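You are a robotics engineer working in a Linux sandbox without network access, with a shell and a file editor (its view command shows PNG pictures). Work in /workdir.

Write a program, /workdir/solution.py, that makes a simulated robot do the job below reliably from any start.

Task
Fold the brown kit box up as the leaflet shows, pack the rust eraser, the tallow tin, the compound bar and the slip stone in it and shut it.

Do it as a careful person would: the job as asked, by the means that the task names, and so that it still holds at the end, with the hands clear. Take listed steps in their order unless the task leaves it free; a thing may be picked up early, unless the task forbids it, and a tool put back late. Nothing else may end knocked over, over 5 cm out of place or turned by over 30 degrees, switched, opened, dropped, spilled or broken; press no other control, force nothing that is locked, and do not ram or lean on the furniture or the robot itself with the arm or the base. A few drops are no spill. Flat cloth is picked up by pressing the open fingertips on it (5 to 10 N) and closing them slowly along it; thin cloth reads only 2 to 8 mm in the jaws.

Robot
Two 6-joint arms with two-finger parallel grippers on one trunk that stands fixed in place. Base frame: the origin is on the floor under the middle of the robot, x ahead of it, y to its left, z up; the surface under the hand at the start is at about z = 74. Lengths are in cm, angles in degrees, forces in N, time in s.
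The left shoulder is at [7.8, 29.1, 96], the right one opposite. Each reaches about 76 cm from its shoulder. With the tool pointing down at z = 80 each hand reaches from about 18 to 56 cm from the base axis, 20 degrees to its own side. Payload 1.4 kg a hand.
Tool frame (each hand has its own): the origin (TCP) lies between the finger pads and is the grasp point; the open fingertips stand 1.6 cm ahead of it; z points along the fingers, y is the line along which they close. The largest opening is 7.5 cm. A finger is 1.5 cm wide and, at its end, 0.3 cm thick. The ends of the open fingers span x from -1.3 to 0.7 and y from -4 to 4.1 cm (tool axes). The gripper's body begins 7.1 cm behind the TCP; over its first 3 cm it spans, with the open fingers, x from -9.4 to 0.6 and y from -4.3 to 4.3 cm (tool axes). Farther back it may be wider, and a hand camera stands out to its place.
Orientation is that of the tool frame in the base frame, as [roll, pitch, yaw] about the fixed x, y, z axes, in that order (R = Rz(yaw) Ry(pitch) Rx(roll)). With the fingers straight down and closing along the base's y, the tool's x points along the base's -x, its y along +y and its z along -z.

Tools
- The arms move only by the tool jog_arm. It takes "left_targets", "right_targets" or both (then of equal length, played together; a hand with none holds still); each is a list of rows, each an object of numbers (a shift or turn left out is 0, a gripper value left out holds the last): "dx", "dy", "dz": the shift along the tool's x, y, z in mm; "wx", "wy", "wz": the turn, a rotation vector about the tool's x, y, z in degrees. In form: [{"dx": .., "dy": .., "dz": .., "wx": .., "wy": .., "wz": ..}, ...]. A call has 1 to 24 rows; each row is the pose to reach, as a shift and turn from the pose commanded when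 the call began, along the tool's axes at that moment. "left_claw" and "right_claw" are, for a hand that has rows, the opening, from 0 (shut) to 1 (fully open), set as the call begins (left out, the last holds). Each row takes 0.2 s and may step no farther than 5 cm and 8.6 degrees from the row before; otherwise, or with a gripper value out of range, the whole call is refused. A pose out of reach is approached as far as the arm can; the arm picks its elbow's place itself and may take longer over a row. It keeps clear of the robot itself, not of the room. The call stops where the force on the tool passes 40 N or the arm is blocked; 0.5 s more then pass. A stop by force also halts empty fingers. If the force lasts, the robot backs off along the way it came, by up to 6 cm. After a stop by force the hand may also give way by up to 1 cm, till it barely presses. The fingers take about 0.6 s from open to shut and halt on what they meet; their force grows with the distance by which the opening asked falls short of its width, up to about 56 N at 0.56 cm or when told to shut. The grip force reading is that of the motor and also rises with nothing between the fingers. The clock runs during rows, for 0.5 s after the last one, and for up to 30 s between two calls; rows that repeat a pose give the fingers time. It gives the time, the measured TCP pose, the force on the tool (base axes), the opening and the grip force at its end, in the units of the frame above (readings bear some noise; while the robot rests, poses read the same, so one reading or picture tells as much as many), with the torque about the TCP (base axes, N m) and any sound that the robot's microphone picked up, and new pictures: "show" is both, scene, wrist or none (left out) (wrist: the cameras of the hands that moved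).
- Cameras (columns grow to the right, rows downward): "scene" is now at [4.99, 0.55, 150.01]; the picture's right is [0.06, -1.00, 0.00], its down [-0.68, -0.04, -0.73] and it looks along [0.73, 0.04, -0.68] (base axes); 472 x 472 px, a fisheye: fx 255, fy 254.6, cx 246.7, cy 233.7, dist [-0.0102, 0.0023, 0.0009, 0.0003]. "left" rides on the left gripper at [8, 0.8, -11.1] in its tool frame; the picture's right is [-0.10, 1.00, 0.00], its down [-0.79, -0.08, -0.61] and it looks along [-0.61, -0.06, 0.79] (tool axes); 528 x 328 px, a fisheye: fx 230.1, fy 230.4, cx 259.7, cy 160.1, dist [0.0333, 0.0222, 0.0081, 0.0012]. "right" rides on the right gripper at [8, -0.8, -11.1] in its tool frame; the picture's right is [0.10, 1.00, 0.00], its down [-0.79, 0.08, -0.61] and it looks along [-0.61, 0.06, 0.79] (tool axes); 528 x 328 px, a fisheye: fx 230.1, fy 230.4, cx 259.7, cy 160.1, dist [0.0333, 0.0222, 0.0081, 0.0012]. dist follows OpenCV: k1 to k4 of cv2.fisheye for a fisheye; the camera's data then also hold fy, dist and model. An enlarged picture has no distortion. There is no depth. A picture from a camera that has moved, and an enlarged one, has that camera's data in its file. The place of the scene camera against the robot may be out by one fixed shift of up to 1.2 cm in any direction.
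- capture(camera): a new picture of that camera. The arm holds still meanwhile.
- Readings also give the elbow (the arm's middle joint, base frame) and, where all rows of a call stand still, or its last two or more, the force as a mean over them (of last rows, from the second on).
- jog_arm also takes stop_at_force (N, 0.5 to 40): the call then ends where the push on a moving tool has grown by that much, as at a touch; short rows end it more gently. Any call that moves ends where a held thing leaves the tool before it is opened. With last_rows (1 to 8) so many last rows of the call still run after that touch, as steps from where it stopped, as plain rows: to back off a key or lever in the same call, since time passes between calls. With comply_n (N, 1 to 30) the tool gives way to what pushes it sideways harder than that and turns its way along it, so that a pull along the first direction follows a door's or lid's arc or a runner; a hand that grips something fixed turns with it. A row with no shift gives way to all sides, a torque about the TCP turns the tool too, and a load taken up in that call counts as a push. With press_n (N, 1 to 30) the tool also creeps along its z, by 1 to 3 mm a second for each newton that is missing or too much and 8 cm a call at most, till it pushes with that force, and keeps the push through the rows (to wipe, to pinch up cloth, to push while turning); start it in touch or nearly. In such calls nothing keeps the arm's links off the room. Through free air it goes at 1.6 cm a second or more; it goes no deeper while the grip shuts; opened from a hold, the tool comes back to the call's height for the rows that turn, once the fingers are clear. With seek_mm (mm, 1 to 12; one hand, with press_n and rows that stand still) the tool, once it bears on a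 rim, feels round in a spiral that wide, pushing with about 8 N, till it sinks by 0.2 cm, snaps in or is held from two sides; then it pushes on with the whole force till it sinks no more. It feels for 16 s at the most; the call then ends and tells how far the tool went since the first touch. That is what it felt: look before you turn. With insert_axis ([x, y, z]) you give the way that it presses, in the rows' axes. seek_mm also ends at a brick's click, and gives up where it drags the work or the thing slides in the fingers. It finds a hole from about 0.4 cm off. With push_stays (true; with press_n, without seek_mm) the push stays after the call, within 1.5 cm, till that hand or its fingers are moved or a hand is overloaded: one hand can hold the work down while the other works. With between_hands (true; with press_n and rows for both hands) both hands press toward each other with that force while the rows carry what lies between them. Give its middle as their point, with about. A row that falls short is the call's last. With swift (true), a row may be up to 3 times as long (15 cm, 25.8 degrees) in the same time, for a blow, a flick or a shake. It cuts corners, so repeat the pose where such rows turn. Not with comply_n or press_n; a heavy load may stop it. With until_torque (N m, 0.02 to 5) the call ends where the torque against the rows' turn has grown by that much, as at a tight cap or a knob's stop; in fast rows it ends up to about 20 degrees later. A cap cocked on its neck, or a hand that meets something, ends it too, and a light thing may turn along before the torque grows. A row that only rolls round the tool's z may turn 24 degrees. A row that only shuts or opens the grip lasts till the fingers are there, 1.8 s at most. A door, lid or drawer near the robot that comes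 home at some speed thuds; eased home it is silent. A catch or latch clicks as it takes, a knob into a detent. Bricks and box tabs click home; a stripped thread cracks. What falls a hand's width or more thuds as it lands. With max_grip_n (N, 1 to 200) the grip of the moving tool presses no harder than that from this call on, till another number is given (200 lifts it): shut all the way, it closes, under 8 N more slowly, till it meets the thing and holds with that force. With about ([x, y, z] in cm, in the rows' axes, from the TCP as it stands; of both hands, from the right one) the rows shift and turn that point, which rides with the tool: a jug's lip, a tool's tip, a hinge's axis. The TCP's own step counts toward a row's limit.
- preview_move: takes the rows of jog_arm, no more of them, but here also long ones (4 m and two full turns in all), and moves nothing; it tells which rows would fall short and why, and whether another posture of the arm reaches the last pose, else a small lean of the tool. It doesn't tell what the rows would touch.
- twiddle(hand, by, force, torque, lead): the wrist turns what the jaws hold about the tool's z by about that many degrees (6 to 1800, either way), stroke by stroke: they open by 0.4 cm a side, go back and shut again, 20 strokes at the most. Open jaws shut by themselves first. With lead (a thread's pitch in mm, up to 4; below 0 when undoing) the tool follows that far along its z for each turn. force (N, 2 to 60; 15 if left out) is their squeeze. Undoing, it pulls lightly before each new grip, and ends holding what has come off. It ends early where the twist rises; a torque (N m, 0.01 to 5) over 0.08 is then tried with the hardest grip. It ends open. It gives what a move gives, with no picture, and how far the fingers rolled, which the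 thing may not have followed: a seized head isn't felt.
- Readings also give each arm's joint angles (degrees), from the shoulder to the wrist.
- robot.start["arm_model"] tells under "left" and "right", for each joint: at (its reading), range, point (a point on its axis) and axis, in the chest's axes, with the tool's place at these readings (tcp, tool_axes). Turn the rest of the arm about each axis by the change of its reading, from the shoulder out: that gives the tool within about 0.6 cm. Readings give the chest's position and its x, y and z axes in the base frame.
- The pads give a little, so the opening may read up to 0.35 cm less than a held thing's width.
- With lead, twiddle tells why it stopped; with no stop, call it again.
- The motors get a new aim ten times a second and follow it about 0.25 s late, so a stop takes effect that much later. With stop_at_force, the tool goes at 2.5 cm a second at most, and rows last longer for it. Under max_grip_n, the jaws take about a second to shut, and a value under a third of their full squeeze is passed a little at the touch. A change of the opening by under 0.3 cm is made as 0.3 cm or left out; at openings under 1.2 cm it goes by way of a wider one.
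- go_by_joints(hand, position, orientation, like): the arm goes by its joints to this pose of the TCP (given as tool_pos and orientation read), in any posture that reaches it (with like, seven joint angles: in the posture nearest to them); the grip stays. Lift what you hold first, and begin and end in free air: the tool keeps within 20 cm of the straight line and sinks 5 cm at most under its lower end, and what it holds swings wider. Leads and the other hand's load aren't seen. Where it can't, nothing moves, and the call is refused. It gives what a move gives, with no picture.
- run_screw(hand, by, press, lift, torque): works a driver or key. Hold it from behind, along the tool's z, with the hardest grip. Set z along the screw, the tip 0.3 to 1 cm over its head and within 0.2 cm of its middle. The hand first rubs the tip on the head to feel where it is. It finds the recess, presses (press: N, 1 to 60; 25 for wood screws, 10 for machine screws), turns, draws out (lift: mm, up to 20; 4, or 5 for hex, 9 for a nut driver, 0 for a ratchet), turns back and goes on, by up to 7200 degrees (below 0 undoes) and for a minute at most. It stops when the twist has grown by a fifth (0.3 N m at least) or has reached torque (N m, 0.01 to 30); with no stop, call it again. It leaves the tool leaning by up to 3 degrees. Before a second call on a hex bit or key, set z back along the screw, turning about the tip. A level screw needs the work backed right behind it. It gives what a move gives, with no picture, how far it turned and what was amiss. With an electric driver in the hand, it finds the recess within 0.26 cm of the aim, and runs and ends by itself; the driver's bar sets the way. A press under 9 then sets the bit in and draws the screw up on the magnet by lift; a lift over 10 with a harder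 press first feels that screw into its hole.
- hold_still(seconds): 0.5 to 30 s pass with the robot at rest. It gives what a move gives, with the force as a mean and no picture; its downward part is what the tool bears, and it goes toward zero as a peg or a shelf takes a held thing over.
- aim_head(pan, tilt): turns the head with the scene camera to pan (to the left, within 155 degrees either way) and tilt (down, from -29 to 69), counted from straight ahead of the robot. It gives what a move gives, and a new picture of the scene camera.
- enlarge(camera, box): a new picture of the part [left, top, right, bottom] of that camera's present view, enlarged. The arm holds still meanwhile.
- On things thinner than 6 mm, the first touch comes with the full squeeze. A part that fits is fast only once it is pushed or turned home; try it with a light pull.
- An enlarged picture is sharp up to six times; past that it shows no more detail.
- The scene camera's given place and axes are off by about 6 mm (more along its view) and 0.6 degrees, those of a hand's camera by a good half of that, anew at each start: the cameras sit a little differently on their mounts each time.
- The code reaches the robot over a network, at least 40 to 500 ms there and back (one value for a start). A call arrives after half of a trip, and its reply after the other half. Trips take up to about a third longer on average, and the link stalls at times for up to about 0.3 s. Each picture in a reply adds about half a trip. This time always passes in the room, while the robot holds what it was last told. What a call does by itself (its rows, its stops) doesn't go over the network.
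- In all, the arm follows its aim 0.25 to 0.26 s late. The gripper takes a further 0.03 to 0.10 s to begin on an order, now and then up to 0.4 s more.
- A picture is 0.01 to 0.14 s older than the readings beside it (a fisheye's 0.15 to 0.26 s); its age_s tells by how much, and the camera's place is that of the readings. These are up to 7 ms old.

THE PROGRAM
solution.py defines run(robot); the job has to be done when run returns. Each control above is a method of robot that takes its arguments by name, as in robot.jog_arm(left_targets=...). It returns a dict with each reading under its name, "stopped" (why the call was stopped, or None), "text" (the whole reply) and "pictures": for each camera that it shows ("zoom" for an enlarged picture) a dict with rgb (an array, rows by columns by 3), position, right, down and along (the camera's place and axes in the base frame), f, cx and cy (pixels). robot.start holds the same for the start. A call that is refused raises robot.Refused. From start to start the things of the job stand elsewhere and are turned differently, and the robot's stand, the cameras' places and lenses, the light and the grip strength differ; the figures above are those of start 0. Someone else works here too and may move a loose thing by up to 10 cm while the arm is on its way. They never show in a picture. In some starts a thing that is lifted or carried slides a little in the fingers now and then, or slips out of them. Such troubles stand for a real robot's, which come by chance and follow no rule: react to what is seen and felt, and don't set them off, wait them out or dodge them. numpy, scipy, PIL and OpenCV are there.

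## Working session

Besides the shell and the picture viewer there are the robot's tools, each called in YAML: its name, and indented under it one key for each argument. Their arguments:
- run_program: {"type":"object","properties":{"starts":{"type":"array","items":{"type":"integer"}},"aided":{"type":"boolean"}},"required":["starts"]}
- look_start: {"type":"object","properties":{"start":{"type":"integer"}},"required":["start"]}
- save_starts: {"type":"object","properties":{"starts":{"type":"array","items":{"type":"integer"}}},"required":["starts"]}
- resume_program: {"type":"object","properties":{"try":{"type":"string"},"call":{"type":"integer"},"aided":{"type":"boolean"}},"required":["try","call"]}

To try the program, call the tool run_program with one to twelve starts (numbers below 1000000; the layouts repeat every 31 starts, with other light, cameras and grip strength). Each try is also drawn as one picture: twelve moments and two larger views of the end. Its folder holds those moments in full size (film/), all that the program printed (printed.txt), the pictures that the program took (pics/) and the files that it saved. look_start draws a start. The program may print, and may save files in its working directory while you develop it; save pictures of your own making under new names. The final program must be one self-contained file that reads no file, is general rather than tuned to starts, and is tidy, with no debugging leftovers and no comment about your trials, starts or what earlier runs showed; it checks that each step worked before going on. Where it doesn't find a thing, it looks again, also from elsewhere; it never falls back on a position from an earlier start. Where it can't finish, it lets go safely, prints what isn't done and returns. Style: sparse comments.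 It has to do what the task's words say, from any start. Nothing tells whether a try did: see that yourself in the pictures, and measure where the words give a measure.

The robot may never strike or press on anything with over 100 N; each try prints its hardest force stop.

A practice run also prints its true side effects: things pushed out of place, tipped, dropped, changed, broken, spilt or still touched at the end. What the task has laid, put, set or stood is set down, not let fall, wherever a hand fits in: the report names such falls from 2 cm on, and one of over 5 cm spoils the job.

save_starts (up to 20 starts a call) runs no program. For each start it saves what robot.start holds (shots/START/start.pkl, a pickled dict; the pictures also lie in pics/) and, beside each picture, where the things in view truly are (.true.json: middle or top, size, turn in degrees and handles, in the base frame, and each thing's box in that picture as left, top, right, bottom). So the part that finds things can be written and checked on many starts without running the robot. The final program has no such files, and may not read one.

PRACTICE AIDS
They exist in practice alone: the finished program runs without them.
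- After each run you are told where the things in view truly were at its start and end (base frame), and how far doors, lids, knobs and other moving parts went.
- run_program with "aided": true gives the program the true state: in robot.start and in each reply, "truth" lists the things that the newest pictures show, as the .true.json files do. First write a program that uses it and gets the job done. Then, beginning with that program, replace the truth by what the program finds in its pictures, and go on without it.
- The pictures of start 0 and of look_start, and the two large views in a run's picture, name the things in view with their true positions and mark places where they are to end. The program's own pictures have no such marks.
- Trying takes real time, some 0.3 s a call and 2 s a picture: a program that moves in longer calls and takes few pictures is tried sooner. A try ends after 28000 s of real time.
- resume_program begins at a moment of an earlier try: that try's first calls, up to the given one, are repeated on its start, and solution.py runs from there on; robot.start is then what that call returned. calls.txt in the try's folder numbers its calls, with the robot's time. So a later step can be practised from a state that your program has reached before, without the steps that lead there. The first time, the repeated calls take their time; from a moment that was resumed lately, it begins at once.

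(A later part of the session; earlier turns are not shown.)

```bash
cd /workdir; cat src/g_fold.py
```

```text
def round_about(hinge, out, angle, radius, push=0, lag=0, up=UP):
    """A point on the circle round a crease, from out toward up, and a push along the circle."""
    (s, c), (sp, cp) = sincos(angle), sincos(angle + lag)
    return hinge + radius * (out * c + up * s), push * (up * cp - out * sp)


class Folder(Carrier):
    """Folds the creases. s is 1 for the far side of the box and -1 for the near one, e 1 for its back, -1 for its front."""

    def clamp(self, arm, s, v, force=0):
        """Takes a standing side wall between the jaws, and presses it on the table."""
        B = self.box
        R = B.lean(arm, 32, 8 if B(s * SIDE, v, 0)[0] > 53 else -4 * s)
        self.go(arm, B(s * (SIDE + 0.2), v, 1.8), R, claw=0.6)
        self.move({arm: [(B(s * SIDE, v, 1.5), R)] * 3}, claw=0)
        if force:
            self.move({arm: [(arm.tip(), R, -3 * UP), (arm.tip() - 0.5 * UP, R, -force * UP)]}, step=1.5)
        self.st(arm, 'clamp')  #D

    def unclamp(self, arm):
        p, R = arm.tip(), arm.aim[1]
        self.move({arm: [(p, R)]})
        self.move({arm: [(p, R)] * 2 + [(p + 9 * UP, R)]}, claw=0.6)

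    def tilt(self, arm, holder, hinge, out, top, force):
        """Breaks a crease: the holder keeps its panel down while the arm tips the clamped box up, and back."""
        start, R = arm.tip(), arm.aim[1]

        def tipped(angle, share=1):
            Q = turn(np.cross(UP, out), angle)
            return hinge + Q @ (start - hinge), Q @ R, Q @ UP * min(angle / 4, force) * share

        self.move({arm: [tipped(a) for a in (4, 8, 12, 20, top)]}, step=1.5)
        self.ang('tilt', 'scene'); self.st(arm, 'top')  #D
        self.wait(2)
        self.move({arm: [tipped(20, 0.4), tipped(10, 0)]}, step=1.5)
        p, Rh = holder.tip(), holder.aim[1]
        self.move({holder: [(p, Rh, -2 * UP), (p + 3 * UP + out, Rh), (p + 10 * UP + out, Rh)],
                   arm: [tipped(a, 0) for a in (10, 5, 0)]}, step=1.5)
        self.unclamp(arm)

    def catch(self, arm, rim, out, R, push):
        """Brings an open fingertip in along the table up against the card's rim; tells the tip and where it stopped."""
        pt, start = finger(R, out), rim + 1.5 * out
        if start[0] > self.edge + 1.2:
            start[2], down = self.touch(arm, start, R, 3, pt, claw=1)[2], -2.5 * UP
        else:
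            start[2], down = TABLE + (-0.3 if rim[0] < self.edge - 1 else 0.75), NONE
            self.go(arm, start + 2 * UP, R, pt, claw=1)
            self.move({arm: [(start, R)] * 2}, pt=pt, step=0.5)
            start[2] -= np.clip(arm.tip(pt)[2] - start[2], -0.6, 0.6)
        self.st(arm, 'down', pt)  #D
        self.move({arm: [(start, R, down), (start - 1.5 * out, R, down - push * out)]}, pt=pt, step=0.6)
        self.st(arm, 'in', pt)  #D
        return pt, arm.tip(pt)

    def swing(self, arm, hinge, out, R, pt, radius, top, moment, up=UP):
        """Pushes a panel on round its crease, a little at a time, and harder where it doesn't give."""
        last = -90
        for _ in range(16):
            x, z = (arm.tip(pt) - hinge) @ np.c_[out, up]
            angle = (np.degrees(np.arctan2(z, x)) + 90) % 360 - 90
            if angle > top - 4:
                break
            moment, last = moment * (1.15 if angle < last + 5 else 1), angle
            target = min(angle + 18, top)
            p, force = round_about(hinge, out, target, radius, moment / max(np.hypot(x, z), radius), angle + 10 - target, up)
            self.move({arm: [(p, R, force)] * 2}, pt=pt, step=1.5)

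    def fold_over(self, arm, crease, out, length, R, top, seconds):
        """Lifts a pre-broken panel by its rim, lays it over by top and lets it spring back."""
        hinge, radius, lean = crease + 0.5 * UP, 0.72 * length, 0.9 * (R[:, 2] @ out) / R[2, 2]
        pt, tip = self.catch(arm, crease + (length - 0.3) * out, out, R, 4)
        felt = (tip - crease) @ out + lean - length
        if felt > -1.5:
            rows = [round_about(hinge + (felt - lean) * out - 1.2 * UP, out, a, length, push, 60 - a)
                    for a, push in ((15, 7), (30, 7.5), (45, 6.5), (60, 6))]
            self.move({arm: [(p, R, force) for p, force in rows]}, pt=pt, step=1)
            self.ang('lift', arm.name); self.st(arm, '60', pt)  #D
            hinge += min(felt, 1) / 2 * out
        self.swing(arm, hinge, out, R, pt, radius, top, 17)
        self.ang('over', arm.name); self.st(arm, 'over', pt)  #D
        self.wait(seconds)
        rows = [round_about(hinge, out, a, radius, 1.5) for a in (top - 5, (top + 85) / 2, 90)]
        self.move({arm: [(p, R, force) for p, force in rows] + [(hinge + 2.5 * out + z * UP, R) for z in (5, 10)]}, pt=pt, step=1.5)

    def break_far_side(self):
        """Holds the far side down and lifts the rest of the blank by its near rim."""
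        B, arm, holder = self.box, self.front, self.back
        out = B.way(-1, 0, 0)
        self.hold(holder, B(11.3, 2, CARD), B.lean(holder, 34, 10), 3 * out - 15 * UP)
        self.st(holder, 'hold')  #D
        R, length = B.lean(arm, 35, 13 if B.middle[0] > 39.5 else 8, -15), 2 * SIDE + WALL
        pt, tip = self.catch(arm, B(-SIDE - WALL, B.local(holder.tip())[1] - 1, 0), out, R, 5)

        def lifted(angle, along, across):
            p, force = round_about(tip - length * out, out, angle, length, across)
            return p, R, force - along * unit(p - tip + length * out)

        self.move({arm: [lifted(0, 6, -2)] + [lifted(a, 6, min(0.3 + a / 8, 1.5)) for a in (2, 6, 12, 20, 28, 38)]}, pt=pt, step=1.5)
        self.ang('lift', 'scene'); self.st(arm, 'top', pt)  #D
        self.wait(2)
        self.move({arm: [lifted(25, 4, 0.5), lifted(15, 2, 0), (lifted(15, 0, 0)[0] + 2.5 * out, R)]}, pt=pt, step=2)
        self.leave(holder)

    def break_near_side(self):
        B, arm, holder = self.box, self.front, self.back
        self.hold(holder, B(-11.2, 2, CARD), B.lean(holder, 34, np.clip(2 * (B.middle[0] - 39), -5, 8)), -15 * UP)
        self.st(holder, 'hold')  #D
        self.clamp(arm, 1, -2)
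        self.tilt(arm, holder, B(-SIDE, 0, 0), B.way(-1, 0, 0), 38, 2.5)

    def fold_side(self, s, top):
        B, arm, holder = self.box, self.front, self.back
        u = max(-3 * s, self.edge + 6 - B.middle[0])
        self.hold(holder, B(u, 4, CARD), B.lean(holder, 34, 10 if s > 0 else -7), B.way(3 * s, 0, -16))
        self.st(holder, 'hold')  #D
        self.fold_over(arm, B(s * SIDE, -3.5, 0), B.way(s, 0, 0), WALL, B.lean(arm, 35, -13 * s, 15 * s), top, 8)
        self.leave(holder)
        self.angles.update({('ear', s, e): -15 for e in (-1, 1)})

    def fold_ear(self, s, e):
        """Sweeps the ear round with one finger, then pinches it against its wall."""
        B, (arm, holder) = self.box, (self.front, self.back)[::-e]
        self.clamp(holder, s, -3.4 * e, 14)
        R = B.lean(arm, 30, 0, 10 * (s > 0))
        hinge, out, inward = B(s * (SIDE + 0.2), e * EAR, 2.5), B.way(0, e, 0), B.way(-s, 0, 0)
        pt = finger(R, inward, 5.7)
        self.go(arm, round_about(hinge, out, -55, 4.8, up=inward)[0], R, pt, claw=5.7 / JAW)
        self.swing(arm, hinge, out, R, pt, 4, 130, 11, inward)
        self.ang('swept', arm.name); self.st(arm, 'swept', pt)  #D
        R = B.lean(arm, 30)
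        self.move({arm: [(B(s * (SIDE - 0.6), e * 5, 2.8), R)] * 6}, claw=1.2 / JAW, step=1)
        self.ang('pinched', arm.name); self.st(arm, 'pinched')  #D
        self.move({arm: [(B(s * (SIDE - 2), e * v, z), R) for v, z in ((5, 3.5), (7, 5.5), (8, 9))]}, claw=1, step=1)
        self.unclamp(holder)

    def break_front(self):
        B, arm, holder = self.box, self.back, self.front
        self.hold(holder, B(self.axis(), -10.5, CARD), B.lean(holder, 35), -15 * UP)
        self.st(holder, 'hold')  #D
        self.clamp(arm, -1, 4)
        self.tilt(arm, holder, B(0, -END, 0), B.way(0, -1, 0), 34, 3)

    def axis(self):
        """Where across the box it can be pressed on without tipping over the table's edge."""
        return max(0, self.edge + 7 - self.box.middle[0])

    def lift_front(self, arm):
        """Lifts the flat front wall by its rim; it stays up by a third."""
        B = self.box
        out, R = B.way(0, -1, 0), B.square(arm, 25)
        pt = finger(R, out)
        start = self.touch(arm, B(0, -22, 0), R, 2, pt, claw=1)
        hinge = B(0, -END, start[2] - TABLE)
        rows = [round_about(hinge - 1.2 * UP, out, a, 10.6, 3.5, max(55 - a, 0)) for a in range(15, 76, 10)]
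        self.move({arm: [(start, R, -UP), (hinge + 10.9 * out, R, -2 * out - UP)] + [(p, R, force) for p, force in rows]},
                  pt=pt, step=1.5)
        self.move({arm: [(p, R) for p, _ in rows[-2:-5:-1]] + [(B(0, -22, 8), R), (B(0, -22, 13), R)]}, pt=pt)

    def roll_front(self, arm):
        """Stands the front wall up and rolls the inner wall over the ears, pushing near the creases so that both fold."""
        B = self.box
        out, R = B.way(0, -1, 0), B.square(arm, 35)
        pt = finger(R, -out) - 0.3 * R.T @ out
        rows = [round_about(B(0, -END, 0.5), out, a, 8.3, push) for a, push in ((20, 0), (45, 1.5), (60, 2.5), (75, 3), (90, 3.5))]
        self.go(arm, B(0, -21.5, 3.5), R, pt, claw=1, over=13)
        self.move({arm: [(p, R, force) for p, force in rows]}, pt=pt, step=1.5)
        self.ang('up', arm.name); self.st(arm, 'up', pt)  #D
        for angle, v, radius, push, lag, side in (
                (100, -8.4, 2.8, 8, 0, 35), (120, -8.4, 2.8, 9, 0, 30), (150, -8.6, 2.8, 9, 0, 22), (170, -9, 2.8, 9, 0, 15),
                (185, -9.3, 2.8, 10, 0, 12), (197, -9, 3.4, 10, 0, 8), (213, -8.7, 3.9, 10, -15, 3), (232, -8.5, 3.9, 9, -35, 0)):
            p, force = round_about(B(0, v, 6), out, angle, radius, push, lag)
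            self.move({arm: [(p, B.square(arm, side), force)] * 2}, pt=pt, step=1)
            if angle > 180: self.ang('rolled', arm.name); self.st(arm, 'rolled', pt)  #D

    def regain_front(self, arm):
        """Takes the front wall, which has sprung open, between the jaws and closes them on it."""
        B = self.box
        out, R = B.way(0, -1, 0), B.square(arm, 55)
        self.go(arm, B(0, -18, 3.3), R, finger(R, out), claw=1, over=13)
        for width, side, down in ((JAW, 55, 0), (5.8, 48, 1), (4.6, 36, 4), (3.6, 15, 6), (2.8, 0, 5)):
            R = B.square(arm, side)
            pt = finger(R, out, width)
            self.move({arm: [(B(0, -9.3, 3), R, B.way(0, 2.5, -down))] * 2}, pt=pt, claw=width / JAW, step=1)
            self.ang('regain', arm.name); self.st(arm, 'regain', pt)  #D

    def pinch_front(self, arm):
        """Squeezes the inner wall's tabs along the floor to their slots; as the grip eases, a push draws them in."""
        B = self.box
        R = B.square(arm, 0)
        for width in (2.2, 2.6, 3):
            self.move({arm: [(B(0, -8.2, 1.7), R, -4 * UP)] * 4}, claw=width / JAW, step=1, max_grip_n=200)
            for _ in range(3):
                if arm.width > 1.05:
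                    self.move({arm: [(arm.tip(), R, -3 * UP)] * 10}, claw=0)
                    self.ang('shut', arm.name); self.st(arm, 'shut')  #D
            if arm.width < 1.05:
                break
        for grip, force in ((30, 27), (22, 26), (16, 22), (11, 16)) * 2:
            if 'click' not in self.heard and 0.5 < arm.width < 1.05:
                self.move({arm: [(arm.tip(), R, -force * UP)] * 6}, claw=0, max_grip_n=grip)
                self.ang('pinched', arm.name); self.st(arm, 'pinch')  #D
        p = arm.tip()
        self.move({arm: [(p, R, -5 * UP), (p, R)]})
        self.move({arm: [(p, R)] * 3}, claw=1, max_grip_n=200)
        if 'click' not in self.heard:
            self.move({arm: [(p + B.way(0, -1, 3), R), (p + B.way(0, -1.5, 6), R)]}, step=1.5)
        self.move({arm: [(arm.aim[0] + R @ TIP + 10 * UP, R)]})
        self.ang('released', arm.name)  #D

    def fold_front(self):
        B, arm, holder = self.box, self.front, self.back
        self.hold(holder, B(0, 3, CARD), B.lean(holder, 34), B.way(0, -3, -16))
        self.st(holder, 'hold')  #D
        if self.angles.get('top', 0) > 15:
            self.regain_front(arm)
        else:
            if self.angles['front'] < 25:
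                self.lift_front(arm)
            self.roll_front(arm)
        self.pinch_front(arm)
        self.leave(holder)

    def press_front(self):
        """Presses on the standing front wall's top."""
        B, arm = self.box, self.front
        top, R = B(self.axis(), -8.35, WALL + CARD), B.lean(arm, 0, 8)
        self.go(arm, top + 1.5 * UP, R, claw=0)
        top += (top - arm.tip()) * (0.7, 0.7, 0)
        self.move({arm: [(top, R, -4 * UP)]}, step=0.5)
        self.st(arm, 'on top')  #D
        for force in (18, 30):
            if arm.tip()[2] > TABLE + 4.6 and 'click' not in self.heard:
                self.move({arm: [(arm.tip(), R, -force * UP)] * 3}, step=1.5)
                self.ang('pressed', arm.name); self.st(arm, 'pressed')  #D
        self.leave(arm)

    def fold_back(self):
        """Folds the back wall's crease by standing the tray up on it."""
        B, arm, holder = self.box, self.front, self.back
        self.hold(holder, B(-1.2, 11.2, CARD), B.square(holder, 48), B.way(0, -2, -20))
        self.st(holder, 'hold')  #D
        hinge, out, R = B(0, END, 0), B.way(0, -1, 0), B.square(arm, 55)
        self.go(arm, B(0, -11, 3), R, claw=0)
        self.move({arm: [(B(0, -9, 3), R, -5 * out)]}, step=0.7)
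        self.st(arm, 'on')  #D
        x, z = (arm.tip() - hinge) @ np.c_[out, UP]

        def tipped(angle, across, along=6):
            p, force = round_about(hinge, out, angle + np.degrees(np.arctan2(z, x)), np.hypot(x, z), across)
            return p, B.square(arm, 55 - 0.45 * angle), force - along * unit(p - hinge)

        self.move({arm: [tipped(a, min(a / 3, 2.2)) for a in (0, 3, 8, 15, 30, 45)]}, step=1.5)
        self.ang('45', 'scene'); self.st(arm, '45'); self.st(holder, 'h')  #D
        self.move({arm: [tipped(a, 1.8) for a in (60, 75, 88)]}, step=1.5)
        self.ang('88', 'scene'); self.st(arm, '88'); self.st(holder, 'h')  #D
        self.move({arm: [tipped(a, (a - 50) / 40) for a in (80, 60, 45, 30, 20)] + [tipped(20, 0, 0), (B(0, -12, 10), R)]}, step=1.5)
        self.ang('free', 'scene')  #D
        self.leave(holder, aside=-4 * out)
        self.park(holder)
        self.rock_back()

    def rock_back(self):
        """Brings the tray, which may stay tipped up on the folded back crease, down on the table."""
        B, arm = self.box, self.front
        R = B.square(arm, 5)
        arc = [round_about(B(self.axis(), END, CARD), B.way(0, -1, 0), a, 6)[0] for a in (55, 35, 20, 4)]
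        self.go(arm, arc[0], R, claw=0, over=17)
        self.move({arm: [(p, R) for p in arc[1:]] + [(arc[-1], R, -2 * UP)]}, step=0.7)
        self.leave(arm, 14)

    def break_wing(self, s):
        B, arm, holder = self.box, self.front, self.back
        self.hold(holder, B(s * 10.8, 24, CARD), B.lean(holder, 30, 10 if s > 0 else -3), -15 * UP)
        self.st(holder, 'hold')  #D
        self.clamp(arm, -s, 2.5)
        self.tilt(arm, holder, B(s * WING, 0, 0), B.way(s, 0, 0), 38, 2)

    def break_flap(self):
        B, arm, holder = self.box, self.front, self.back
        self.hold(holder, B(0, 32, CARD), B.lean(holder, 30), -15 * UP)
        self.st(holder, 'hold')  #D
        self.clamp(arm, -1, 2.5)
        self.tilt(arm, holder, B(0, FLAP, 0), B.way(0, 1, 0), 34, 1.5)

    def hold_lid(self, u, push):
        """Presses the lid, which hovers on the folded back crease, down on the table."""
        B, arm = self.box, self.front
        hinge, out = B(max(u, self.edge + 5 - B.middle[0]), END, CARD), B.way(0, 1, 0)
        R = B.square(arm, 22, np.clip(3 * (hinge[0] - 41), 0, 12))
        arc = [round_about(hinge, out, a, 9.7)[0] for a in (50, 35, 20, 8, 1)]
        self.go(arm, arc[0], R, claw=0, over=15)
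        self.move({arm: [(p, R) for p in arc[1:]] + [(arc[-1], R, -4 * UP)]}, step=0.7)
        self.move({arm: [(arm.tip(), R, push - 16 * UP)]})
        self.st(arm, 'hold'); self.ang('lid held', 'scene')  #D

    def free_lid(self):
        B, arm = self.box, self.front
        R, hinge = arm.aim[1], B(B.local(arm.tip())[0], END, CARD)
        arc = [round_about(hinge, B.way(0, 1, 0), a, norm(arm.tip() - hinge))[0] for a in (0, 10, 25, 45)]
        self.move({arm: [(arc[0], R, -3 * UP)] + [(p, R) for p in arc[1:]] + [(arc[-1] + 8 * UP, R)]}, step=1.5)
        self.rock_back()

    def fold_wing(self, s):
        B, arm = self.box, self.back
        self.hold_lid(-3 * s, B.way(3 * s, 0, 0))
        self.fold_over(arm, B(s * WING, 25, 0), B.way(s, 0, 0), 4.66, B.lean(arm, 35, -13 * s, 15 * s), 166, 2)
        self.park(arm)
        self.free_lid()

    def fold_flap(self, top):
        B, arm = self.box, self.back
        self.hold_lid(0, B.way(0, 3, 0))
        self.fold_over(arm, B(0, FLAP, 0), B.way(0, 1, 0), 4.6, B.square(arm, 25), top, 0.5)
        self.park(arm)
        self.free_lid()

    def behind_lid(self, wall, lid, along, push, side, drag=0):
        """A way for the back hand: on the lid's outside, along from its crease, with the creases at these angles."""
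        B, (s, c), (sl, cl) = self.box, sincos(wall), sincos(wall + lid)
        return (B(0, END + WALL * c + along * cl + 0.4 * sl, CARD / 2 + WALL * s + along * sl - 0.4 * cl), B.square(self.back, side),
                B.way(0, drag * cl - push * sl, drag * sl + push * cl))

    def raise_lid(self):
        """Stands the back wall up with the lid on it, and breaks the lid's crease."""
        B, arm, holder, way = self.box, self.back, self.front, self.behind_lid
        self.hold(holder, B(0, -1, CARD), B.square(holder, 30), B.way(0, 2, -16))
        self.st(holder, 'hold')  #D
        R = B.square(arm, 62)
        self.go(arm, B(0, 34, 2.5), R, claw=0, over=16)
        self.move({arm: [(B(0, 28, 2.5), R), way(20, 3, 14, 1.5, 66), way(35, 5, 13.5, 1.5, 70)]
                   + [way(wall, 5, 13.5, 1.5, 70) for wall in (45, 60, 75, 90)]}, step=1.5)
        self.ang('90', 'scene'); self.st(arm, '90'); self.wl()  #D
        self.move({arm: [way(90, lid, 13.5, 2, 65) for lid in (15, 32)]}, step=1.5)
        self.ang('30', 'scene'); self.st(arm, '30'); self.wl()  #D
        self.wait(30)
        self.move({arm: [way(wall, 10, 13.5, 0, 70) for wall in (90, 70, 50, 35)] + [(B(0, 31, 13), R), (B(0, 31, 24), R)]})
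        self.leave(holder)

    def on_lid(self, lid, along, side, push=0, up=0):
        """A way for the front hand: on the lid's outside, with the back wall upright."""
        B, (s, c) = self.box, sincos(lid)
        return (B(0, END - CARD / 2 * (1 - c) - along * s, WALL + CARD / 2 * (1 + s) + along * c + up), B.square(self.front, side),
                B.way(0, push, -0.7 * (push > 0)))

    def shut_lid(self):
        """One hand brings the lid over; the other straddles its edge, steers the flap in and presses it home."""
        B, front, back, behind, on = self.box, self.front, self.back, self.behind_lid, self.on_lid
        pushing, sliding = finger(B.square(back, 30), B.way(0, -1, 0)), finger(B.square(front, 0), B.way(0, 1, 0))
        self.go(back, B(0, 31, 12), B.square(back, 66), pushing, claw=1, over=20)
        R = B.square(front, 60)
        self.go(front, B(0, -12, 4.5), R, claw=0)
        self.move({front: [(B(0, -9, 4.5), R)]}, step=0.7)
        self.st(front, 'stop')  #D
        self.move({back: [behind(*way) for way in ((32, 8, 13.5, 0, 70), (45, 12, 13.5, 0.3, 70), (70, 18, 13.5, 0.7, 70),
                                                   (90, 28, 12, 1.2, 52), (90, 40, 9.5, 1.5, 40), (90, 50, 7, 2, 32))]},
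                  pt=pushing, step=1.5)
        self.ang('50', 'scene'); self.st(back, '50', pushing); self.wl()  #D
        self.move({back: [behind(90, 68, 6.6, 2.2, 28)]}, pt=pushing, step=1)
        self.ang('68', 'zoom'); self.st(back, '68', pushing); self.wl()  #D
        self.move({front: [(B(0, -13, 5.5), R), (B(0, -14, 16), B.square(front, 20))]})
        self.move({front: [on(67, 11.4, 0, 0, up) for up in (6, 2, 0)]}, pt=sliding, claw=1, step=1)
        self.ang('on', 'scene'); self.st(front, 'on', sliding); self.wl()  #D
        self.move({front: [on(67, 10, 1, 2), on(67, 8.6, 4, 4)]}, pt=sliding, step=0.6)
        self.ang('folded', 'left'); self.st(front, 'folded', sliding); self.wl()  #D
        self.move({front: [on(74, 8.6, 11, 4), on(81, 8.6, 18, 4)]}, pt=sliding, step=0.6)
        self.ang('81', 'right'); self.st(front, '81', sliding); self.wl()  #D
        self.move({back: [behind(90, 84, 5, 4, 18)]}, pt=pushing, step=0.6)
        self.move({front: [on(82, 9.5, 8), on(82, 11, 0, 0, 1.5), on(82, 12, 0, 0, 5)]}, pt=sliding, step=0.8)
        self.ang('off', 'zoom'); self.st(back, 'off', pushing); self.wl()  #D
        R = B.square(front, 25)
        self.move({front: [(B(0, -5.5, 11), R)] * 3}, claw=0)
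        self.move({front: [(B(0, -5.5, 8), R, -2 * UP), (B(0, -5.5, 5.8), R, -6 * UP)]}, step=0.7)
        self.ang('down', 'scene'); self.st(front, 'down')  #D
        self.move({front: [(front.tip(), R, -12 * UP)] * 3})
        self.ang('12', 'scene'); self.st(front, '12')  #D
        self.wait(30)
        self.leave(back, aside=B.way(0, 8, 0), pt=pushing)
        self.leave(front, aside=B.way(0, -8, 0))
```

```bash
cd /workdir; cat src/d_things.py src/e_hands.py src/f_carry.py
```

```text
class Thing:
    """One of the things to pack: a block with a white band round its middle, or the round tin."""

    def __init__(self, name, size, *looks):
        """looks: for each way that it may show, the range of its colour and the share of it that has to be seen."""
        self.name, self.size, self.looks, self.round = name, vec(*size), looks, size[0] == size[1]
        self.place, self.yaw = None, 0

    def pattern(self, yaw, slant, pitch):
        """Its coloured part and its band (the tin's surroundings) as seen from above, its foot displaced by slant."""
        n = int(6.5 / pitch)
        image = np.zeros((8 * n + 4,) * 2, np.uint8)
        length, width = self.size[:2] / 2
        if self.round:
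            circle = np.array([sincos(a) for a in range(0, 360, 15)]) * width
            parts = [(1.8 * circle, 2), (1.3 * circle, 0), (0.88 * circle, 1)]
        else:
            corners = np.array([(1, 1), (1, -1), (-1, -1), (-1, 1)]) * (length, width)
            parts = [(corners, 1), (corners * (0.47, 1), 2)]
        for depth in [0] if self.round else np.linspace(1, 0, 6):
            for corners, kind in parts:
                points = (corners @ turn(UP, yaw)[:2, :2].T + depth * slant) / pitch * 4 + 4 * n + 1.5
                cv2.fillConvexPoly(image, np.int32(points[:, ::-1] * 16), kind, shift=4)
        return [cv2.resize(np.float32(image == k), (2 * n + 1,) * 2, interpolation=cv2.INTER_AREA) for k in (1, 2)]

    def scan(self, view, low, high, x0, x1, y0, y1, pitch, yaws):
        """Its best fit in that part of the table: (share of it that is seen, place, yaw)."""
        n = int(6.5 / pitch)
        points = grid(x0 - n * pitch, x1 + (n + 1) * pitch, y0 - n * pitch, y1 + (n + 1) * pitch, pitch, TABLE + self.size[2])
        pixels = view.project(points)
        colour = np.dstack([view.hue, view.light])
        own = sample(((colour > low) & (colour < high)).all(-1), pixels)
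        white = (norm(view.hue - (0.1, -0.04)) < 0.085) & (view.light > -0.05)
        ground = (norm(view.hue) < 0.055) & (view.light < 0.3) | (norm(view.hue - (0.26, 0.19)) < 0.08)
        white, ground = sample(white, pixels), sample(ground, pixels)
        ray = view.origin - vec((x0 + x1) / 2, (y0 + y1) / 2, TABLE)
        best = -1, None, 0
        for yaw in yaws[:1] if self.round else yaws:
            ends, band = self.pattern(yaw, np.clip(ray[:2] / ray[2] * self.size[2], -3, 3), pitch)
            score = cv2.matchTemplate(own - np.maximum(ground + white / 2 - own, 0), ends, cv2.TM_CCORR) / ends.sum()
            if self.round:
                score -= cv2.matchTemplate(own, band, cv2.TM_CCORR) / band.sum()
            else:
                middle = cv2.matchTemplate(white - ground - own / 2, band, cv2.TM_CCORR) / band.sum()
                score = (score + middle + np.minimum(score, middle)) / 3
            _, top, _, (j, i) = cv2.minMaxLoc(score)
            if top > best[0]:
                best = top, points[i + n, j + n] * (1, 1, 0) + TABLE * UP, yaw
        return best

    def find(self, *sights):
        """Looks for it in each (view, (x0, x1, y0, y1)); tells whether it is there."""
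        for low, high, needed in self.looks:
            fits = []
            for view, region in sights:
                _, (x, y, _), yaw = self.scan(view, low, high, *region, 0.4, range(0, 180, 15))
                fits.append(self.scan(view, low, high, x - 1.2, x + 1.2, y - 1.2, y + 1.2, 0.1, np.arange(yaw - 21, yaw + 22, 3)))
            score, place, yaw = max(fits, key=lambda fit: fit[0])
            self.score = score  #D
            if score > needed:
                self.place, self.yaw = place, yaw
                return True
        return False


def make_things():
    return [Thing('rust eraser', (6.4, 4, 2), ((-0.05, -0.4, -1.5), (0.16, -0.07, 0.2), 0.35)),
            Thing('tallow tin', (5.2, 5.2, 2), ((-3, -3, -3), (-0.15, -0.35, 3), 0.35), ((0.04, -0.16, -0.3), (0.2, 0, 1), 0.75)),
            Thing('compound bar', (6.6, 3, 2), ((-3, 0.08, -3), (-0.14, 3, 3), 0.35)),
            Thing('slip stone', (7, 2.6, 1.8), ((0.37, 0.1, -3), (3, 3, 3), 0.35))]


class Hands(Body):
    """Simple things that a hand does."""

    def __init__(self, robot):
        super().__init__(robot)
        self.box, self.angles = Box(lying(45, 0, 0)), {}

    def box_points(self):
        return outline(self.box.pose, self.angles)[0]

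    def go(self, arm, p, R, pt=TIP, claw=None, over=10):
        """Up, across and down to p."""
        here, z = arm.aim[0] + arm.aim[1] @ pt, TABLE + over
        self.move({arm: [(np.maximum(here, (-99, -99, z)), arm.aim[1]), (np.maximum(p, (-99, -99, z)), R), (p, R)]},
                  pt=pt, claw=claw, step=4.5)

    def touch(self, arm, p, R, force=4, pt=TIP, claw=0, over=9):
        """Sets the fingertip down on p, and tells where it came to rest."""
        low = 0.75 * abs(R[2, 0]) * UP
        self.go(arm, p + low + 2 * UP, R, pt, claw, over)
        self.move({arm: [(p + low + 0.3 * UP, R), (p + low, R, -force * UP)]}, step=0.45, pt=pt)
        return arm.tip(pt)

    def hold(self, arm, p, R, force, over=9):
        self.touch(arm, p, R, over=over)
        self.move({arm: [(arm.tip(), R, force)]})

    def leave(self, arm, up=10, aside=NONE, pt=TIP):
        p, R = arm.tip(pt), arm.aim[1]
        self.move({arm: [(p, R, arm.aim[2] * 0.2), (p + UP, R), (p + up * UP + aside, R)]}, pt=pt)

    def headroom(self, start, end):
        """How high over the table a hand has to pass the box on a straight way."""
        points, way = self.box_points() - start * (1, 1, 0), (end - start)[:2]
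        along = np.clip(points[:, :2] @ way / max(way @ way, 1e-9), 0, 1)
        return points[norm(points[:, :2] - along[:, None] * way) < 9, 2].max(initial=TABLE + WALL) - TABLE + 3.5

    def park(self, *arms, wide=False):
        ways = {}
        for arm in arms or self.arms:
            s, here, end = arm.side, arm.aim[0] + arm.aim[1] @ TIP, vec(30, 37 * arm.side, TABLE + 24)
            ways[arm], z = [(end, frame(-UP, vec(-1, 0, 0)))], TABLE + max(self.headroom(here, end), 16)
            if here[2] < z - 1:
                ways[arm].insert(0, (vec(*here[:2], z), arm.aim[1]))
            if wide:
                ways[arm].append((vec(14, 53 * s, TABLE + 24), frame(vec(0, 0.3 * s, -1), vec(-0.4, -s, 0))))
        ways = {arm: w for arm, w in ways.items() if norm(w[-1][0] - arm.tip()) > 3}
        if ways:
            self.move(ways, step=4.8)

    def wait(self, seconds):
        self.call('hold_still', seconds=seconds)

    def wrist_view(self, arm):
        picture = self.call('capture', camera=arm.name)['pictures'][arm.name]
        return View(picture, compose(compose((arm.p, arm.R), arm.mount), invert(arm.reading)))


class Eyes(Hands):
    """What is known of the table, the box and the things."""

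    def __init__(self, robot):
        super().__init__(robot)
        self.things, self.fix = make_things(), (NONE, np.eye(3))

    def zoom(self, points):
        pixels = self.scene.project(points)
        low, high = pixels.min(0), pixels.max(0)
        half = min(max((high - low).max() / 2 + 14, 40), 230)
        middle = np.clip((low + high) / 2, half, np.array(self.scene.light.shape[::-1]) - half)
        box = np.r_[middle - half, middle + half].astype(int).tolist()
        return View(self.call('enlarge', camera='scene', box=box)['pictures']['zoom'], self.fix)

    def overview(self):
        self.park(wide=True)
        return self.zoom(np.array([(x, y, TABLE) for x in (25, 70) for y in (-42, 42)]))

    def first_look(self):
        """Finds the blank, and sets the scene camera right by it."""
        self.park(wide=True)
        picture = self.call('aim_head', pan=0, tilt=58)['pictures']['scene']
        self.scene = View(picture)
        self.box = Box(self.seek(self.overview()))
        view = self.zoom(self.box_points())
        pose, _ = align(view, self.box.pose, {}, vec(3, 3, 1.2, 0.5, 0.5, 4), (10, 5, 3, 1.5))
        self.box = Box(lying(*pose[0][:2], heading(pose[1]), self.box.lid))
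        self.fix = compose(self.box.pose, invert(pose))
        self.scene = View(picture, self.fix)
        self.front, self.back = self.arms[::-self.box.lid]
        self.map_table()

    def seek(self, view):
        pose, count = max((align(view, p, self.angles, vec(5, 5, 0, 0, 0, 8), (8, 5, 3, 1.5))
                           for p in search(view, self.angles)), key=lambda f: f[1])
        if count < 30:
            raise Failed('the box is not found')
        return pose

    def footprint(self, pose):
        """The cells of the map that the box covers in this pose."""
        return fill(np.zeros(self.cells.shape[:2], np.uint8), 2 * (outline(pose, self.angles)[0] - self.cells[0, 0])[:, 1::-1])

    def map_table(self):
        """The table's free top, its front edge, and how far from the robot the leaflet stands."""
        self.cells = grid(10, 100, -75, 75, 0.5)
        x, y = self.cells[:, 0, 0], self.cells[0, :, 1]
        green = sample(self.scene.table & (self.scene.light > -0.45), self.scene.project(self.cells)) > 0.5
        green = cv2.morphologyEx(np.uint8(green), cv2.MORPH_OPEN, np.ones((3, 3)))
        self.edge = np.percentile(x[green.argmax(0)][green.any(0) & (y > -40) & (y < 55)], 30)
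        free = green | cv2.dilate(self.footprint(self.box.pose), np.ones((5, 5)))
        free[x < self.edge] = 0
        filled = cv2.morphologyEx(free, cv2.MORPH_CLOSE, cv2.getStructuringElement(cv2.MORPH_ELLIPSE, (21, 21)))
        self.free = np.where(np.abs(y) < 54, filled, free)
        self.leaflet = x[((filled[:, np.abs(y) < 26] == 0).sum(1) > 6) & (x > self.edge + 25)].min(initial=100)

    def calibrate_arms(self):
        """The hands' cameras look at the flat blank from several postures."""
        x, y, _ = self.box(0, 7, 0)
        B = Box(lying(min(np.clip(x, 37, 46), self.leaflet - 18), np.clip(y, -8, 8), 0))
        shots = {arm: [] for arm in self.arms}
        self.park()
        for posture, side, out, u, v, z in ((B.square, 5, 10, 0, 16, 14), (B.square, 12, 25, 7, 19, 10),
                                            (B.square, 42, 5, 0, 13, 8), (B.square, 0, -5, -5, 13, 8),
                                            (B.lean, 10, 3, -3, 20, 11), (B.lean, 32, -3, 6, 10, 8),
                                            (B.lean, 32, 10, -8, 10, 8)):
            self.move({arm: [(B(u, arm.side * v, z), posture(arm, side, out))] * 4 for arm in self.arms},
                      claw=1, step=4.5, show='wrist')
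            for arm in self.arms:
                shots[arm].append((arm.q, arm.reading, self.reply['pictures'][arm.name]))
        good = [calibrate(arm, shots[arm], self.box.pose) for arm in self.arms]
        for arm in self.arms:
            arm.read(self.reply)
            arm.settle()
        return good

    def look(self, *names, guesses=({},), span=120):
        """Finds the box anew, with the hands out of the way, and measures the named creases."""
        self.park()
        names += ('back',) * (self.angles.get('back', 0) > 0 and 'back' not in names)
        for attempt in range(4):
            last = self.box.pose
            view = self.zoom(self.box_points())
            gauge = Gauge(view, last)
            fits = [gauge.fit(last, {**self.angles, **guess}, names, span, moved) for guess in guesses for moved in (False, True)]
            pose, angles, _ = max(fits, key=lambda f: f[2])
            self.box, agreement = Box(pose), gauge.agreement(pose, angles)
            self.view, self.count, self.before = view, agreement, (last, dict(self.angles), names, guesses, span)  #D
            if agreement > 0.75 and norm(pose[0] - last[0]) < 3 or attempt == 3 and agreement > 0.55:
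                self.angles = angles
                return
            if agreement <= 0.75 and attempt < 3:
                self.park(wide=True)
                if attempt == 1:
                    self.box = Box(self.seek(self.overview()))
        raise Failed('the box is not found as it should be')


class Carrier(Eyes):
    """Moves the things, and the box as a whole."""

    load = None

    def find_things(self, things):
        self.park(wide=True)
        for bands in (((-64, 0), (0, 58)), ((-64, -25), (-25, 20), (20, 58))):
            regions = [(max(self.edge, 15), 82, *band) for band in bands]
            sights = [(self.zoom(np.array([(x, y, TABLE) for x in r[:2] for y in r[2:]])), r) for r in regions]
            things = [t for t in things if not t.find(*sights)]
            if not things:
                return
        raise Failed('the %s is not found' % things[0].name)

    def arm_for(self, thing):
        return self.left if thing.place[1] > 0 else self.right

    def grasp_for(self, arm, thing):
        """The most upright grasp that the arm reaches: (tool axes, width, tilt)."""
        out = thing.place - arm.true.points[0]
        radial = np.degrees(np.arctan2(out[1], out[0]))
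        choices = [(tilt + 3 * abs(roll) + 1.5 * abs(skew) + across, tilt, roll, skew, across)
                   for tilt in (0, 15, 30, 42, 50) for roll in (0, -12, 12, -20, 20) for skew in (0, -12, 12, -24, 24)
                   for across in ((0, 90) if thing.size[0] < JAW - 0.8 and not skew else (0,))]
        for _, tilt, roll, skew, across in sorted(choices):
            yaw = radial + skew + (0 if thing.round else wrap(thing.yaw + across - radial, 180))
            R = turn(UP, yaw) @ turn((1, 0, 0), roll) @ turn((0, 1, 0), -tilt) @ frame(-UP, vec(-1, 0, 0))
            if all(norm(arm.true.ik(thing.place + z * UP - R @ TIP, R, vec(0, 50, 60, 50, 90, 0), TIP, SPARE + 1)[1:]) < 1
                   for z in (0.5, 5)):
                return R, thing.size[0 if across else 1], max(tilt, 2 * abs(roll), across / 2)
        raise Failed('the %s is out of reach' % thing.name)

    def pick(self, thing):
        """Takes the thing and lifts it; tells the arm, or None if it was missed."""
        arm = self.arm_for(thing)
        self.park()
        for _ in range(3):
            R, width, _ = self.grasp_for(arm, thing)
            last = thing.place
            self.go(arm, last + 5 * UP - 4 * R[:, 2], R, claw=1, over=self.headroom(arm.tip(), last))
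            if not thing.find((self.wrist_view(arm), np.repeat(last[:2], 2) + (-13, 13, -13, 13))):
                return None
            if norm(thing.place - last) < 2.5:
                break
        R, width, _ = self.grasp_for(arm, thing)
        on_card = cv2.dilate(self.footprint(self.box.pose), np.ones((5, 5)))[self.cell(thing.place)]
        p = thing.place + (0.35 + CARD * on_card + 0.75 * abs(R[2, 0]) + (width / 2 + 1.2) * abs(R[2, 1])) * UP
        claw = min(1, (width + 3) / JAW)
        self.move({arm: [(p + 3.5 * UP, R)] * 2}, claw=claw, step=1.5)
        miss = p + 3.5 * UP - arm.tip()
        self.move({arm: [(p + miss * (0.6, 0.6, 0), R)] * 2}, step=0.7)
        self.move({arm: [(arm.aim[0] + R @ TIP, R)] * 7}, claw=0, max_grip_n=GRIP)
        thing.held = compose(invert((arm.p, arm.R)), (thing.place, turn(UP, thing.yaw)))
        self.move({arm: [(p + 3 * UP, R)]}, step=1)
        if 1.2 < arm.width < claw * JAW - 0.4:
            self.load = arm, thing
            return arm
        self.move({arm: [(p + 3 * UP, R)] * 2 + [(p + 8 * UP, R)]}, claw=1)
        return None

    def put(self, arm, thing, place, yaw):
        """Sets the held thing down, its long side (or the jaws' normal) along yaw; tells whether it got there."""
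        pt, grip = thing.held[0], arm.aim[1]
        axis = np.cross(grip[:, 1], UP) if thing.round else grip @ thing.held[1][:, 0]
        swing = wrap(yaw - np.degrees(np.arctan2(axis[1], axis[0])), 180)
        R = min((turn(UP, swing + k) @ grip for k in (0, 180)), key=lambda R: R[0, 0])
        for _ in range(3):
            if arm.width > 1.2:
                self.go(arm, place + 8 * UP, R, pt, over=self.headroom(arm.tip(), place))
            if arm.width > 1.2 and self.move({arm: [(place + 2.5 * UP, R)] * 2}, pt=pt, step=1.5):
                aim = place + np.clip(place - arm.tip(pt), -1, 1) * (0.7, 0.7, 0)
                self.move({arm: [(aim + 0.2 * UP, R), (aim, R, -4 * UP)]}, pt=pt, step=0.4)
            here, held = arm.tip(pt), arm.width > 1.2
            if not held or here[2] < place[2] + 2.3:
                break
        else:
            raise Failed('the %s could not be set down' % thing.name)
        self.move({arm: [(here, R)] * 4 + [(here + 7.5 * held * UP, R)]}, pt=pt, step=1.5,
                  claw=min(1, (arm.width + 1.2) / JAW), max_grip_n=200)
        self.load = None
        if held:
            thing.place, thing.yaw = here * (1, 1, 0) + TABLE * UP, yaw
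        return held

    def carry(self, thing, target):
        """Brings the thing to target(arm), which gives (place, yaw), or else finds it again; tells which."""
        arm = self.pick(thing)
        if arm and self.put(arm, thing, *target(arm)):
            return True
        self.look()
        self.find_things([thing])
        return False

    def cell(self, p):
        return tuple(np.clip(np.round((p - self.cells[0, 0])[:2] * 2).astype(int), 0, np.array(self.cells.shape[:2]) - 1))

    def make_room(self, things, *stations):
        """Sets aside what lies on the box or in its way to these places (x, y), and what is hard to reach."""
        B = self.box
        swept = self.footprint(B.pose)
        for x, y in stations:
            for k in np.linspace(0, 1, 6):
                swept |= self.footprint(lying(*(B.middle[:2] + k * (vec(x, y) - B.middle[:2])), B.yaw * (1 - k), B.lid))
            B = Box(lying(x, y, 0, B.lid))
        room, margin = (cv2.distanceTransform(m, cv2.DIST_L2, 5) / 2 for m in (1 - swept, self.free))

        def spot(arm):
            tilt = self.grasp_for(arm, thing)[2]
            out = (self.cells - arm.true.points[0])[..., :2]
            apart = np.min([norm(self.cells - t.place) for t in self.things if t is not thing], 0)
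            cost = (3 * np.maximum(9.5 - room, 0) ** 2 + 30 * np.maximum(5.5 - margin, 0) ** 2
                    + 5 * np.maximum(10 - apart, 0) ** 2 + 5 * np.maximum(24 - self.cells[..., 0], 0) ** 2
                    + np.maximum(np.abs(norm(out) - 37 - tilt / 8) - 9 + tilt / 10, 0) ** 2
                    + 3 * np.maximum(arm.side * self.cells[..., 1] - 50, 0) ** 2 + 0.2 * norm(self.cells - thing.place))
            i = np.unravel_index(np.where(arm.side * self.cells[..., 1] > 5, cost, 1e9).argmin(), cost.shape)
            return self.cells[i], np.degrees(np.arctan2(out[i][1], out[i][0]))

        for _ in range(10):
            awkward = [t for t in things if room[self.cell(t.place)] < 6.5 or self.grasp_for(self.arm_for(t), t)[2] > 20]
            if not awkward:
                return
            thing = max(awkward, key=lambda t: room[self.cell(t.place)])
            if self.carry(thing, spot):
                things = [t for t in things if t is not thing]
        raise Failed('the %s could not be set aside' % thing.name)

    def shift(self, x, y, spots, within=1.2):
        """Slides the box to (x, y), square to the robot, with a fingertip pressed on each of two spots (v)."""
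        for _ in range(6):
            B = self.box
            way = vec(x, y) - B.middle[:2]
            if norm(way) < within and abs(B.yaw) < 2.5:
                return
            n = int(max(abs(B.yaw) / 8, norm(way) / 4)) + 1
            stages = [Box(lying(*(B.middle[:2] + way * k), B.yaw * (1 - k), B.lid)) for k in np.linspace(0, 1, n + 1)]
            tracks = {}
            for arm, v in zip((self.front, self.back), spots):
                options = [np.array([S(u, v + dv, CARD) for S in stages]) for u in np.arange(-6, 6.1, 1.5) for dv in (-2, 0, 2)]
                tracks[arm] = min(options, key=lambda t: 9 * max(self.edge + 3 - t[:, 0].min(), 0) + max(t[:, 0].max() - 52, 0)
                                  + 0.1 * norm(t[0] - B(0, v, 0)))
            R = {arm: stages[-1].lean(arm, 15, np.clip(t[:, 0].max() - 35, 0, 22)) for arm, t in tracks.items()}
            self.move({arm: [(t[0] + 12 * UP, R[arm]), (t[0] + 2 * UP, R[arm])] for arm, t in tracks.items()}, claw=0, step=4.5)
            self.move({arm: [(t[0] + 0.5 * UP, R[arm]), (t[0] + 0.2 * UP, R[arm], -6 * UP)] for arm, t in tracks.items()}, step=0.5)
            for arm, t in tracks.items():
                t += arm.tip() - t[0]
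            push = {arm: unit(t[-1] - t[0]) * 3 - 6 * UP for arm, t in tracks.items()}
            self.move({arm: [(p, R[arm], push[arm]) for p in t] for arm, t in tracks.items()}, step=1)
            for _ in range(3):
                short = {arm: (t[-1] - arm.tip()) * (1, 1, 0) for arm, t in tracks.items()}
                if max(map(norm, short.values())) < 0.4:
                    break
                push = {arm: push[arm] + 0.9 * short[arm] for arm in tracks}
                self.move({arm: [(t[-1], R[arm], push[arm])] * 2 for arm, t in tracks.items()}, step=0.5)
            self.move({arm: [(arm.tip(), R[arm], -3 * UP), (arm.tip() + UP, R[arm]), (arm.tip() + 10 * UP, R[arm])]
                       for arm in tracks})
            self.box = stages[-1]
            self.look()
        if norm(vec(x, y) - self.box.middle[:2]) > 3 or abs(self.box.yaw) > 8:
            raise Failed('the box could not be slid into place')
```

```bash
cd /workdir; cat tools/lg.sh tools/sum.sh tools/mk.py; ls runs | tail -8; tools/lg.sh 068_start5 584 700 | head -50 | cut -c1-220; sed -n '612,630p' runs/068_start5/calls.txt | cut -c1-200
```

```text
#!/bin/bash
# lg.sh run_start from to [grep -v pattern]
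awk -v a=${2:-0} -v b=${3:-9999} '{if (match($0,/\[[0-9]+\]/)) n=substr($0,RSTART+1,RLENGTH-2)+0; if (n>=a && n<=b) print}' /workdir/runs/$1/log.txt | sed -E 's/ +/ /g; s/\[ /[/g; s/ \]/]/g; s/array//g; s/, approached as far as the arm can//; s/the arm can.t take that pose from this posture; //; s/ w [0-9.]+$/&/; s/([0-9])\.([] ])/\1\2/g' | grep -E "${4:-.}" | cut -c1-150
#!/bin/bash
# short summary of each start of the last (or RUN) try
N=${RUN:-$(ls /workdir/runs | sort | tail -1 | cut -c1-3)}
for R in /workdir/runs/${N}_*; do echo "== $(basename $R) $(grep -E '^(edge|calib)' $R/log.txt | sed -E 's/box.*//; s/np.int64//g; s/(\.[0-9])[0-9]+/\1/g' | tr '\n' ' ')"; grep MARK $R/log.txt | cut -c6- | tr '\n' ' '; echo; grep -E "^  \[|SOUND|Stopped|The " $R/log.txt | sed -E 's/, approached as far as the arm can//; s/the arm can.t take that pose from this posture; //; s/ hand out of reach//' | cut -c1-130 | head -${1:-8}; done
#!/usr/bin/env python3
# mk.py files... [@run_start:mark]
import sys,glob,base64,zlib
src=''.join(open(f).read() for f in sorted(glob.glob('/workdir/src/[a-y]_*.py')))+open('/workdir/src/dev.py').read()
for a in sys.argv[1:]:
    if a[0]=='@':
        r,m=a[1:].split(':'); f=glob.glob('/workdir/runs/%s/mark_%s_*.pkl'%(r,m))[0]
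        src+='\nFIRST=%d\n'%dict(ready=1,far=1,sides=2,ears=3,prefront=3,front=4,creased=4,back=5,flap=5,raised=6,packed=7).get(m,0)
        src+='\nRES=%r\n'%base64.b64encode(zlib.compress(open(f,'rb').read())).decode(); print(f)
    else: src+=open(a).read()
open('/workdir/solution.py','w').write(src)
064_start1
065_start5
066_start20
067_start1
068_start1
068_start20
068_start23
068_start5
[584] look (43.0 -6.3 -5) q=0.99 back=43: lid 13, back 42 | 43.1 -6.7 -5 
MARK raised 584
 eraser [3.9 51.2 1] 23 tin [14.7 -38.1 1] -67 bar [-5.5 53.8 1] 32 stone [10.7 -28.3 0.9] -2
[589] look (43.1 -6.3 -5) q=0.99 : | 43.1 -6.7 -5 
[601] look (43.1 -6.3 -5) q=0.99 : | 43.1 -6.7 -5 
[613] look (43.0 -6.3 -5) q=0.99 : | 43.1 -6.8 -5 
 [622] stopped in row 3 (left hand): the force on the tool passed its limit at 40 N (the readings
 [623] stopped in row 5 (left hand): the force on the tool passed its limit at 40 N (the readings
[625] look (42.6 -5.9 -4) q=0.99 : | 42.7 -6.6 -5 
Stopped: the rust eraser is not found. Not done: packing, shutting the lid.
612 1185.5 s jog_arm
613 1185.6 s enlarge
614 1188.1 s jog_arm
615 1188.2 s capture
616 1189.9 s jog_arm
617 1191.9 s jog_arm
618 1195.1 s jog_arm
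619 1196.5 s jog_arm
620 1201.6 s jog_arm
621 1203.3 s jog_arm
622 1204.5 s jog_arm
623 1206.1 s jog_arm
624 1210.3 s jog_arm
625 1210.4 s enlarge
626 1213.2 s jog_arm
627 1213.3 s capture
628 1215.0 s jog_arm
629 1217.0 s jog_arm
630 1220.2 s jog_arm
```

```bash
cd /workdir; tools/lg.sh 068_start23 1 140 | head -60 | cut -c1-200
```

```text
[16] look (30.9 0.8 -1) q=0.91 : | 31.2 0.9 0 
[25] look (30.9 0.8 -1) q=0.91 : | 31.2 0.9 0 
[52] look (30.9 0.8 -1) q=0.91 : | 31.2 0.9 0 
MARK ready 52
[58] look (35.9 -4.6 -0) q=0.99 : | 36.2 -4.5 0 
[64] look (37.1 -5.7 -1) q=0.99 : | 37.4 -5.6 0 
[67] hold l at [10.9 2.2 0.9] off [-0.4 -0 -0.2] F [-1.9 -0.1 -10.8] w 0.0
 [68] stopped in row 17 (right hand): the arm was blocked (arm near the robot's body); the comma
 [69] right hand out of reach: row 12 (row 12: the arm would meet the robot's body; short by 0.4 cm and 0.0 degrees)
[69] down r at [-16.3 1.7 2.4] off [0 0 -0] F [0 0 -0] w 7.5
 [70] right hand out of reach: row 1 (row 1: the arm would meet the robot's body; short by 0.6 cm and 1.0 degrees)
[70] in r at [-16.3 1.7 2.4] off [-0 0 0] F [0 0 -0] w 7.5
[72] lift: | 37.5 -5.6 -1 
[72] top r at [-7.6 1.7 17.5] off [3.4 -0 -0.2] F [-0.1 -0.4 0.3] w 7.5
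[77] look (37.2 -5.8 -1) q=0.99 side+=0: | 37.5 -5.6 -1 
[80] hold l at [10.5 2.4 0.9] off [-0.5 -0.1 -0.1] F [-1.7 -0.1 -11.2] w 0.0
 [82] right hand out of reach: row 1 (row 1: the arm would meet the robot's body; short by 0.5 cm and 0.0 degrees)
[82] down r at [-16.5 1.3 2.8] off [-0 0 -0] F [-0 -0 0] w 7.5
 [83] right hand out of reach: row 1 (row 1: the arm would meet the robot's body; short by 0.3 cm and 1.0 degrees)
[83] in r at [-16.5 1.3 2.8] off [-0 0 -0] F [-0 -0 0] w 7.5
[85] lift: | 37.5 -5.7 -1 
[85] top r at [-7.9 1.3 17.7] off [3.4 -0 -0.3] F [-0.2 -0.7 0.5] w 7.5
[90] look (37.2 -5.8 -1) q=0.99 side+=0: | 37.5 -5.6 -1 
[93] hold l at [10.4 2.4 0.9] off [-0.4 0 -0.2] F [-1.7 -0.2 -10.9] w 0.0
 [94] right hand out of reach: row 17 (row 17: the arm would meet the robot's body; short by 0.7 cm and 0.0 degrees)
 [95] right hand out of reach: row 1 (row 1: the arm would meet the robot's body; short by 0.4 cm and 0.0 degrees)
[95] down r at [-16.6 1.3 3] off [0 -0 0] F [-0 -0 0] w 7.5
 [96] right hand out of reach: row 1 (row 1: the arm would meet the robot's body; short by 0.3 cm and 1.0 degrees)
[96] in r at [-16.6 1.3 3] off [-0 -0 0] F [-0 -0 0] w 7.5
[98] lift: | 37.5 -5.6 -1 
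[98] top r at [-8 1.3 18] off [3.3 -0 -0.3] F [-0.1 -0.6 0.4] w 7.5
[103] look (37.2 -5.8 -1) q=0.99 side+=0: | 37.4 -5.6 -1 
[112] look (36.1 -5.8 -0) q=0.99 : | 36.4 -5.7 0 
[115] hold l at [-3.6 4.7 0.7] off [-0.1 0.4 -0.2] F [3.4 -1 -16.1] w 0.0
[117] down r at [16.3 -3.5 0.6] off [-0.1 0 0.2] F [0.4 0.3 -3.4] w 7.43
[118] in r at [15 -3.4 0.6] off [0.1 0.1 -0] F [-3.9 -0.4 -1.9] w 7.48
[120] lift: | 36.3 -5.7 -1 
[120] 60 r at [8.5 -3.3 3.3] off [-3.7 0.2 -0.8] F [-0 -0.5 3] w 7.46
[122] over: | 36.3 -5.7 -1 
[122] over r at [2.9 -4.4 1.5] off [-4.2 -0.9 -2.1] F [0.3 -1.3 3.3] w 7.46
[127] look (36.0 -5.8 -1) q=0.98 side+=1: | 36.3 -5.7 -1 
[130] hold l at [-3.6 4.9 0.7] off [-0.1 0.4 -0.2] F [3.2 -0.8 -16] w 0.0
[132] down r at [16.1 -3.3 0.6] off [-0.2 0.2 0.1] F [0.5 -0 -3.2] w 7.43
[133] in r at [15.1 -3.2 0.6] off [0.3 0.3 0.1] F [-4 -0.6 -1.8] w 7.48
[135] lift: | 36.2 -5.8 -1 
[135] 60 r at [8.7 -3.2 3.3] off [-3.7 0.3 -0.8] F [0 -0.8 3.4] w 7.46
[137] over: | 36.2 -5.8 -1 
[137] over r at [3 -4.2 1.7] off [-4.2 -0.7 -2] F [0 -1.4 3] w 7.46
```

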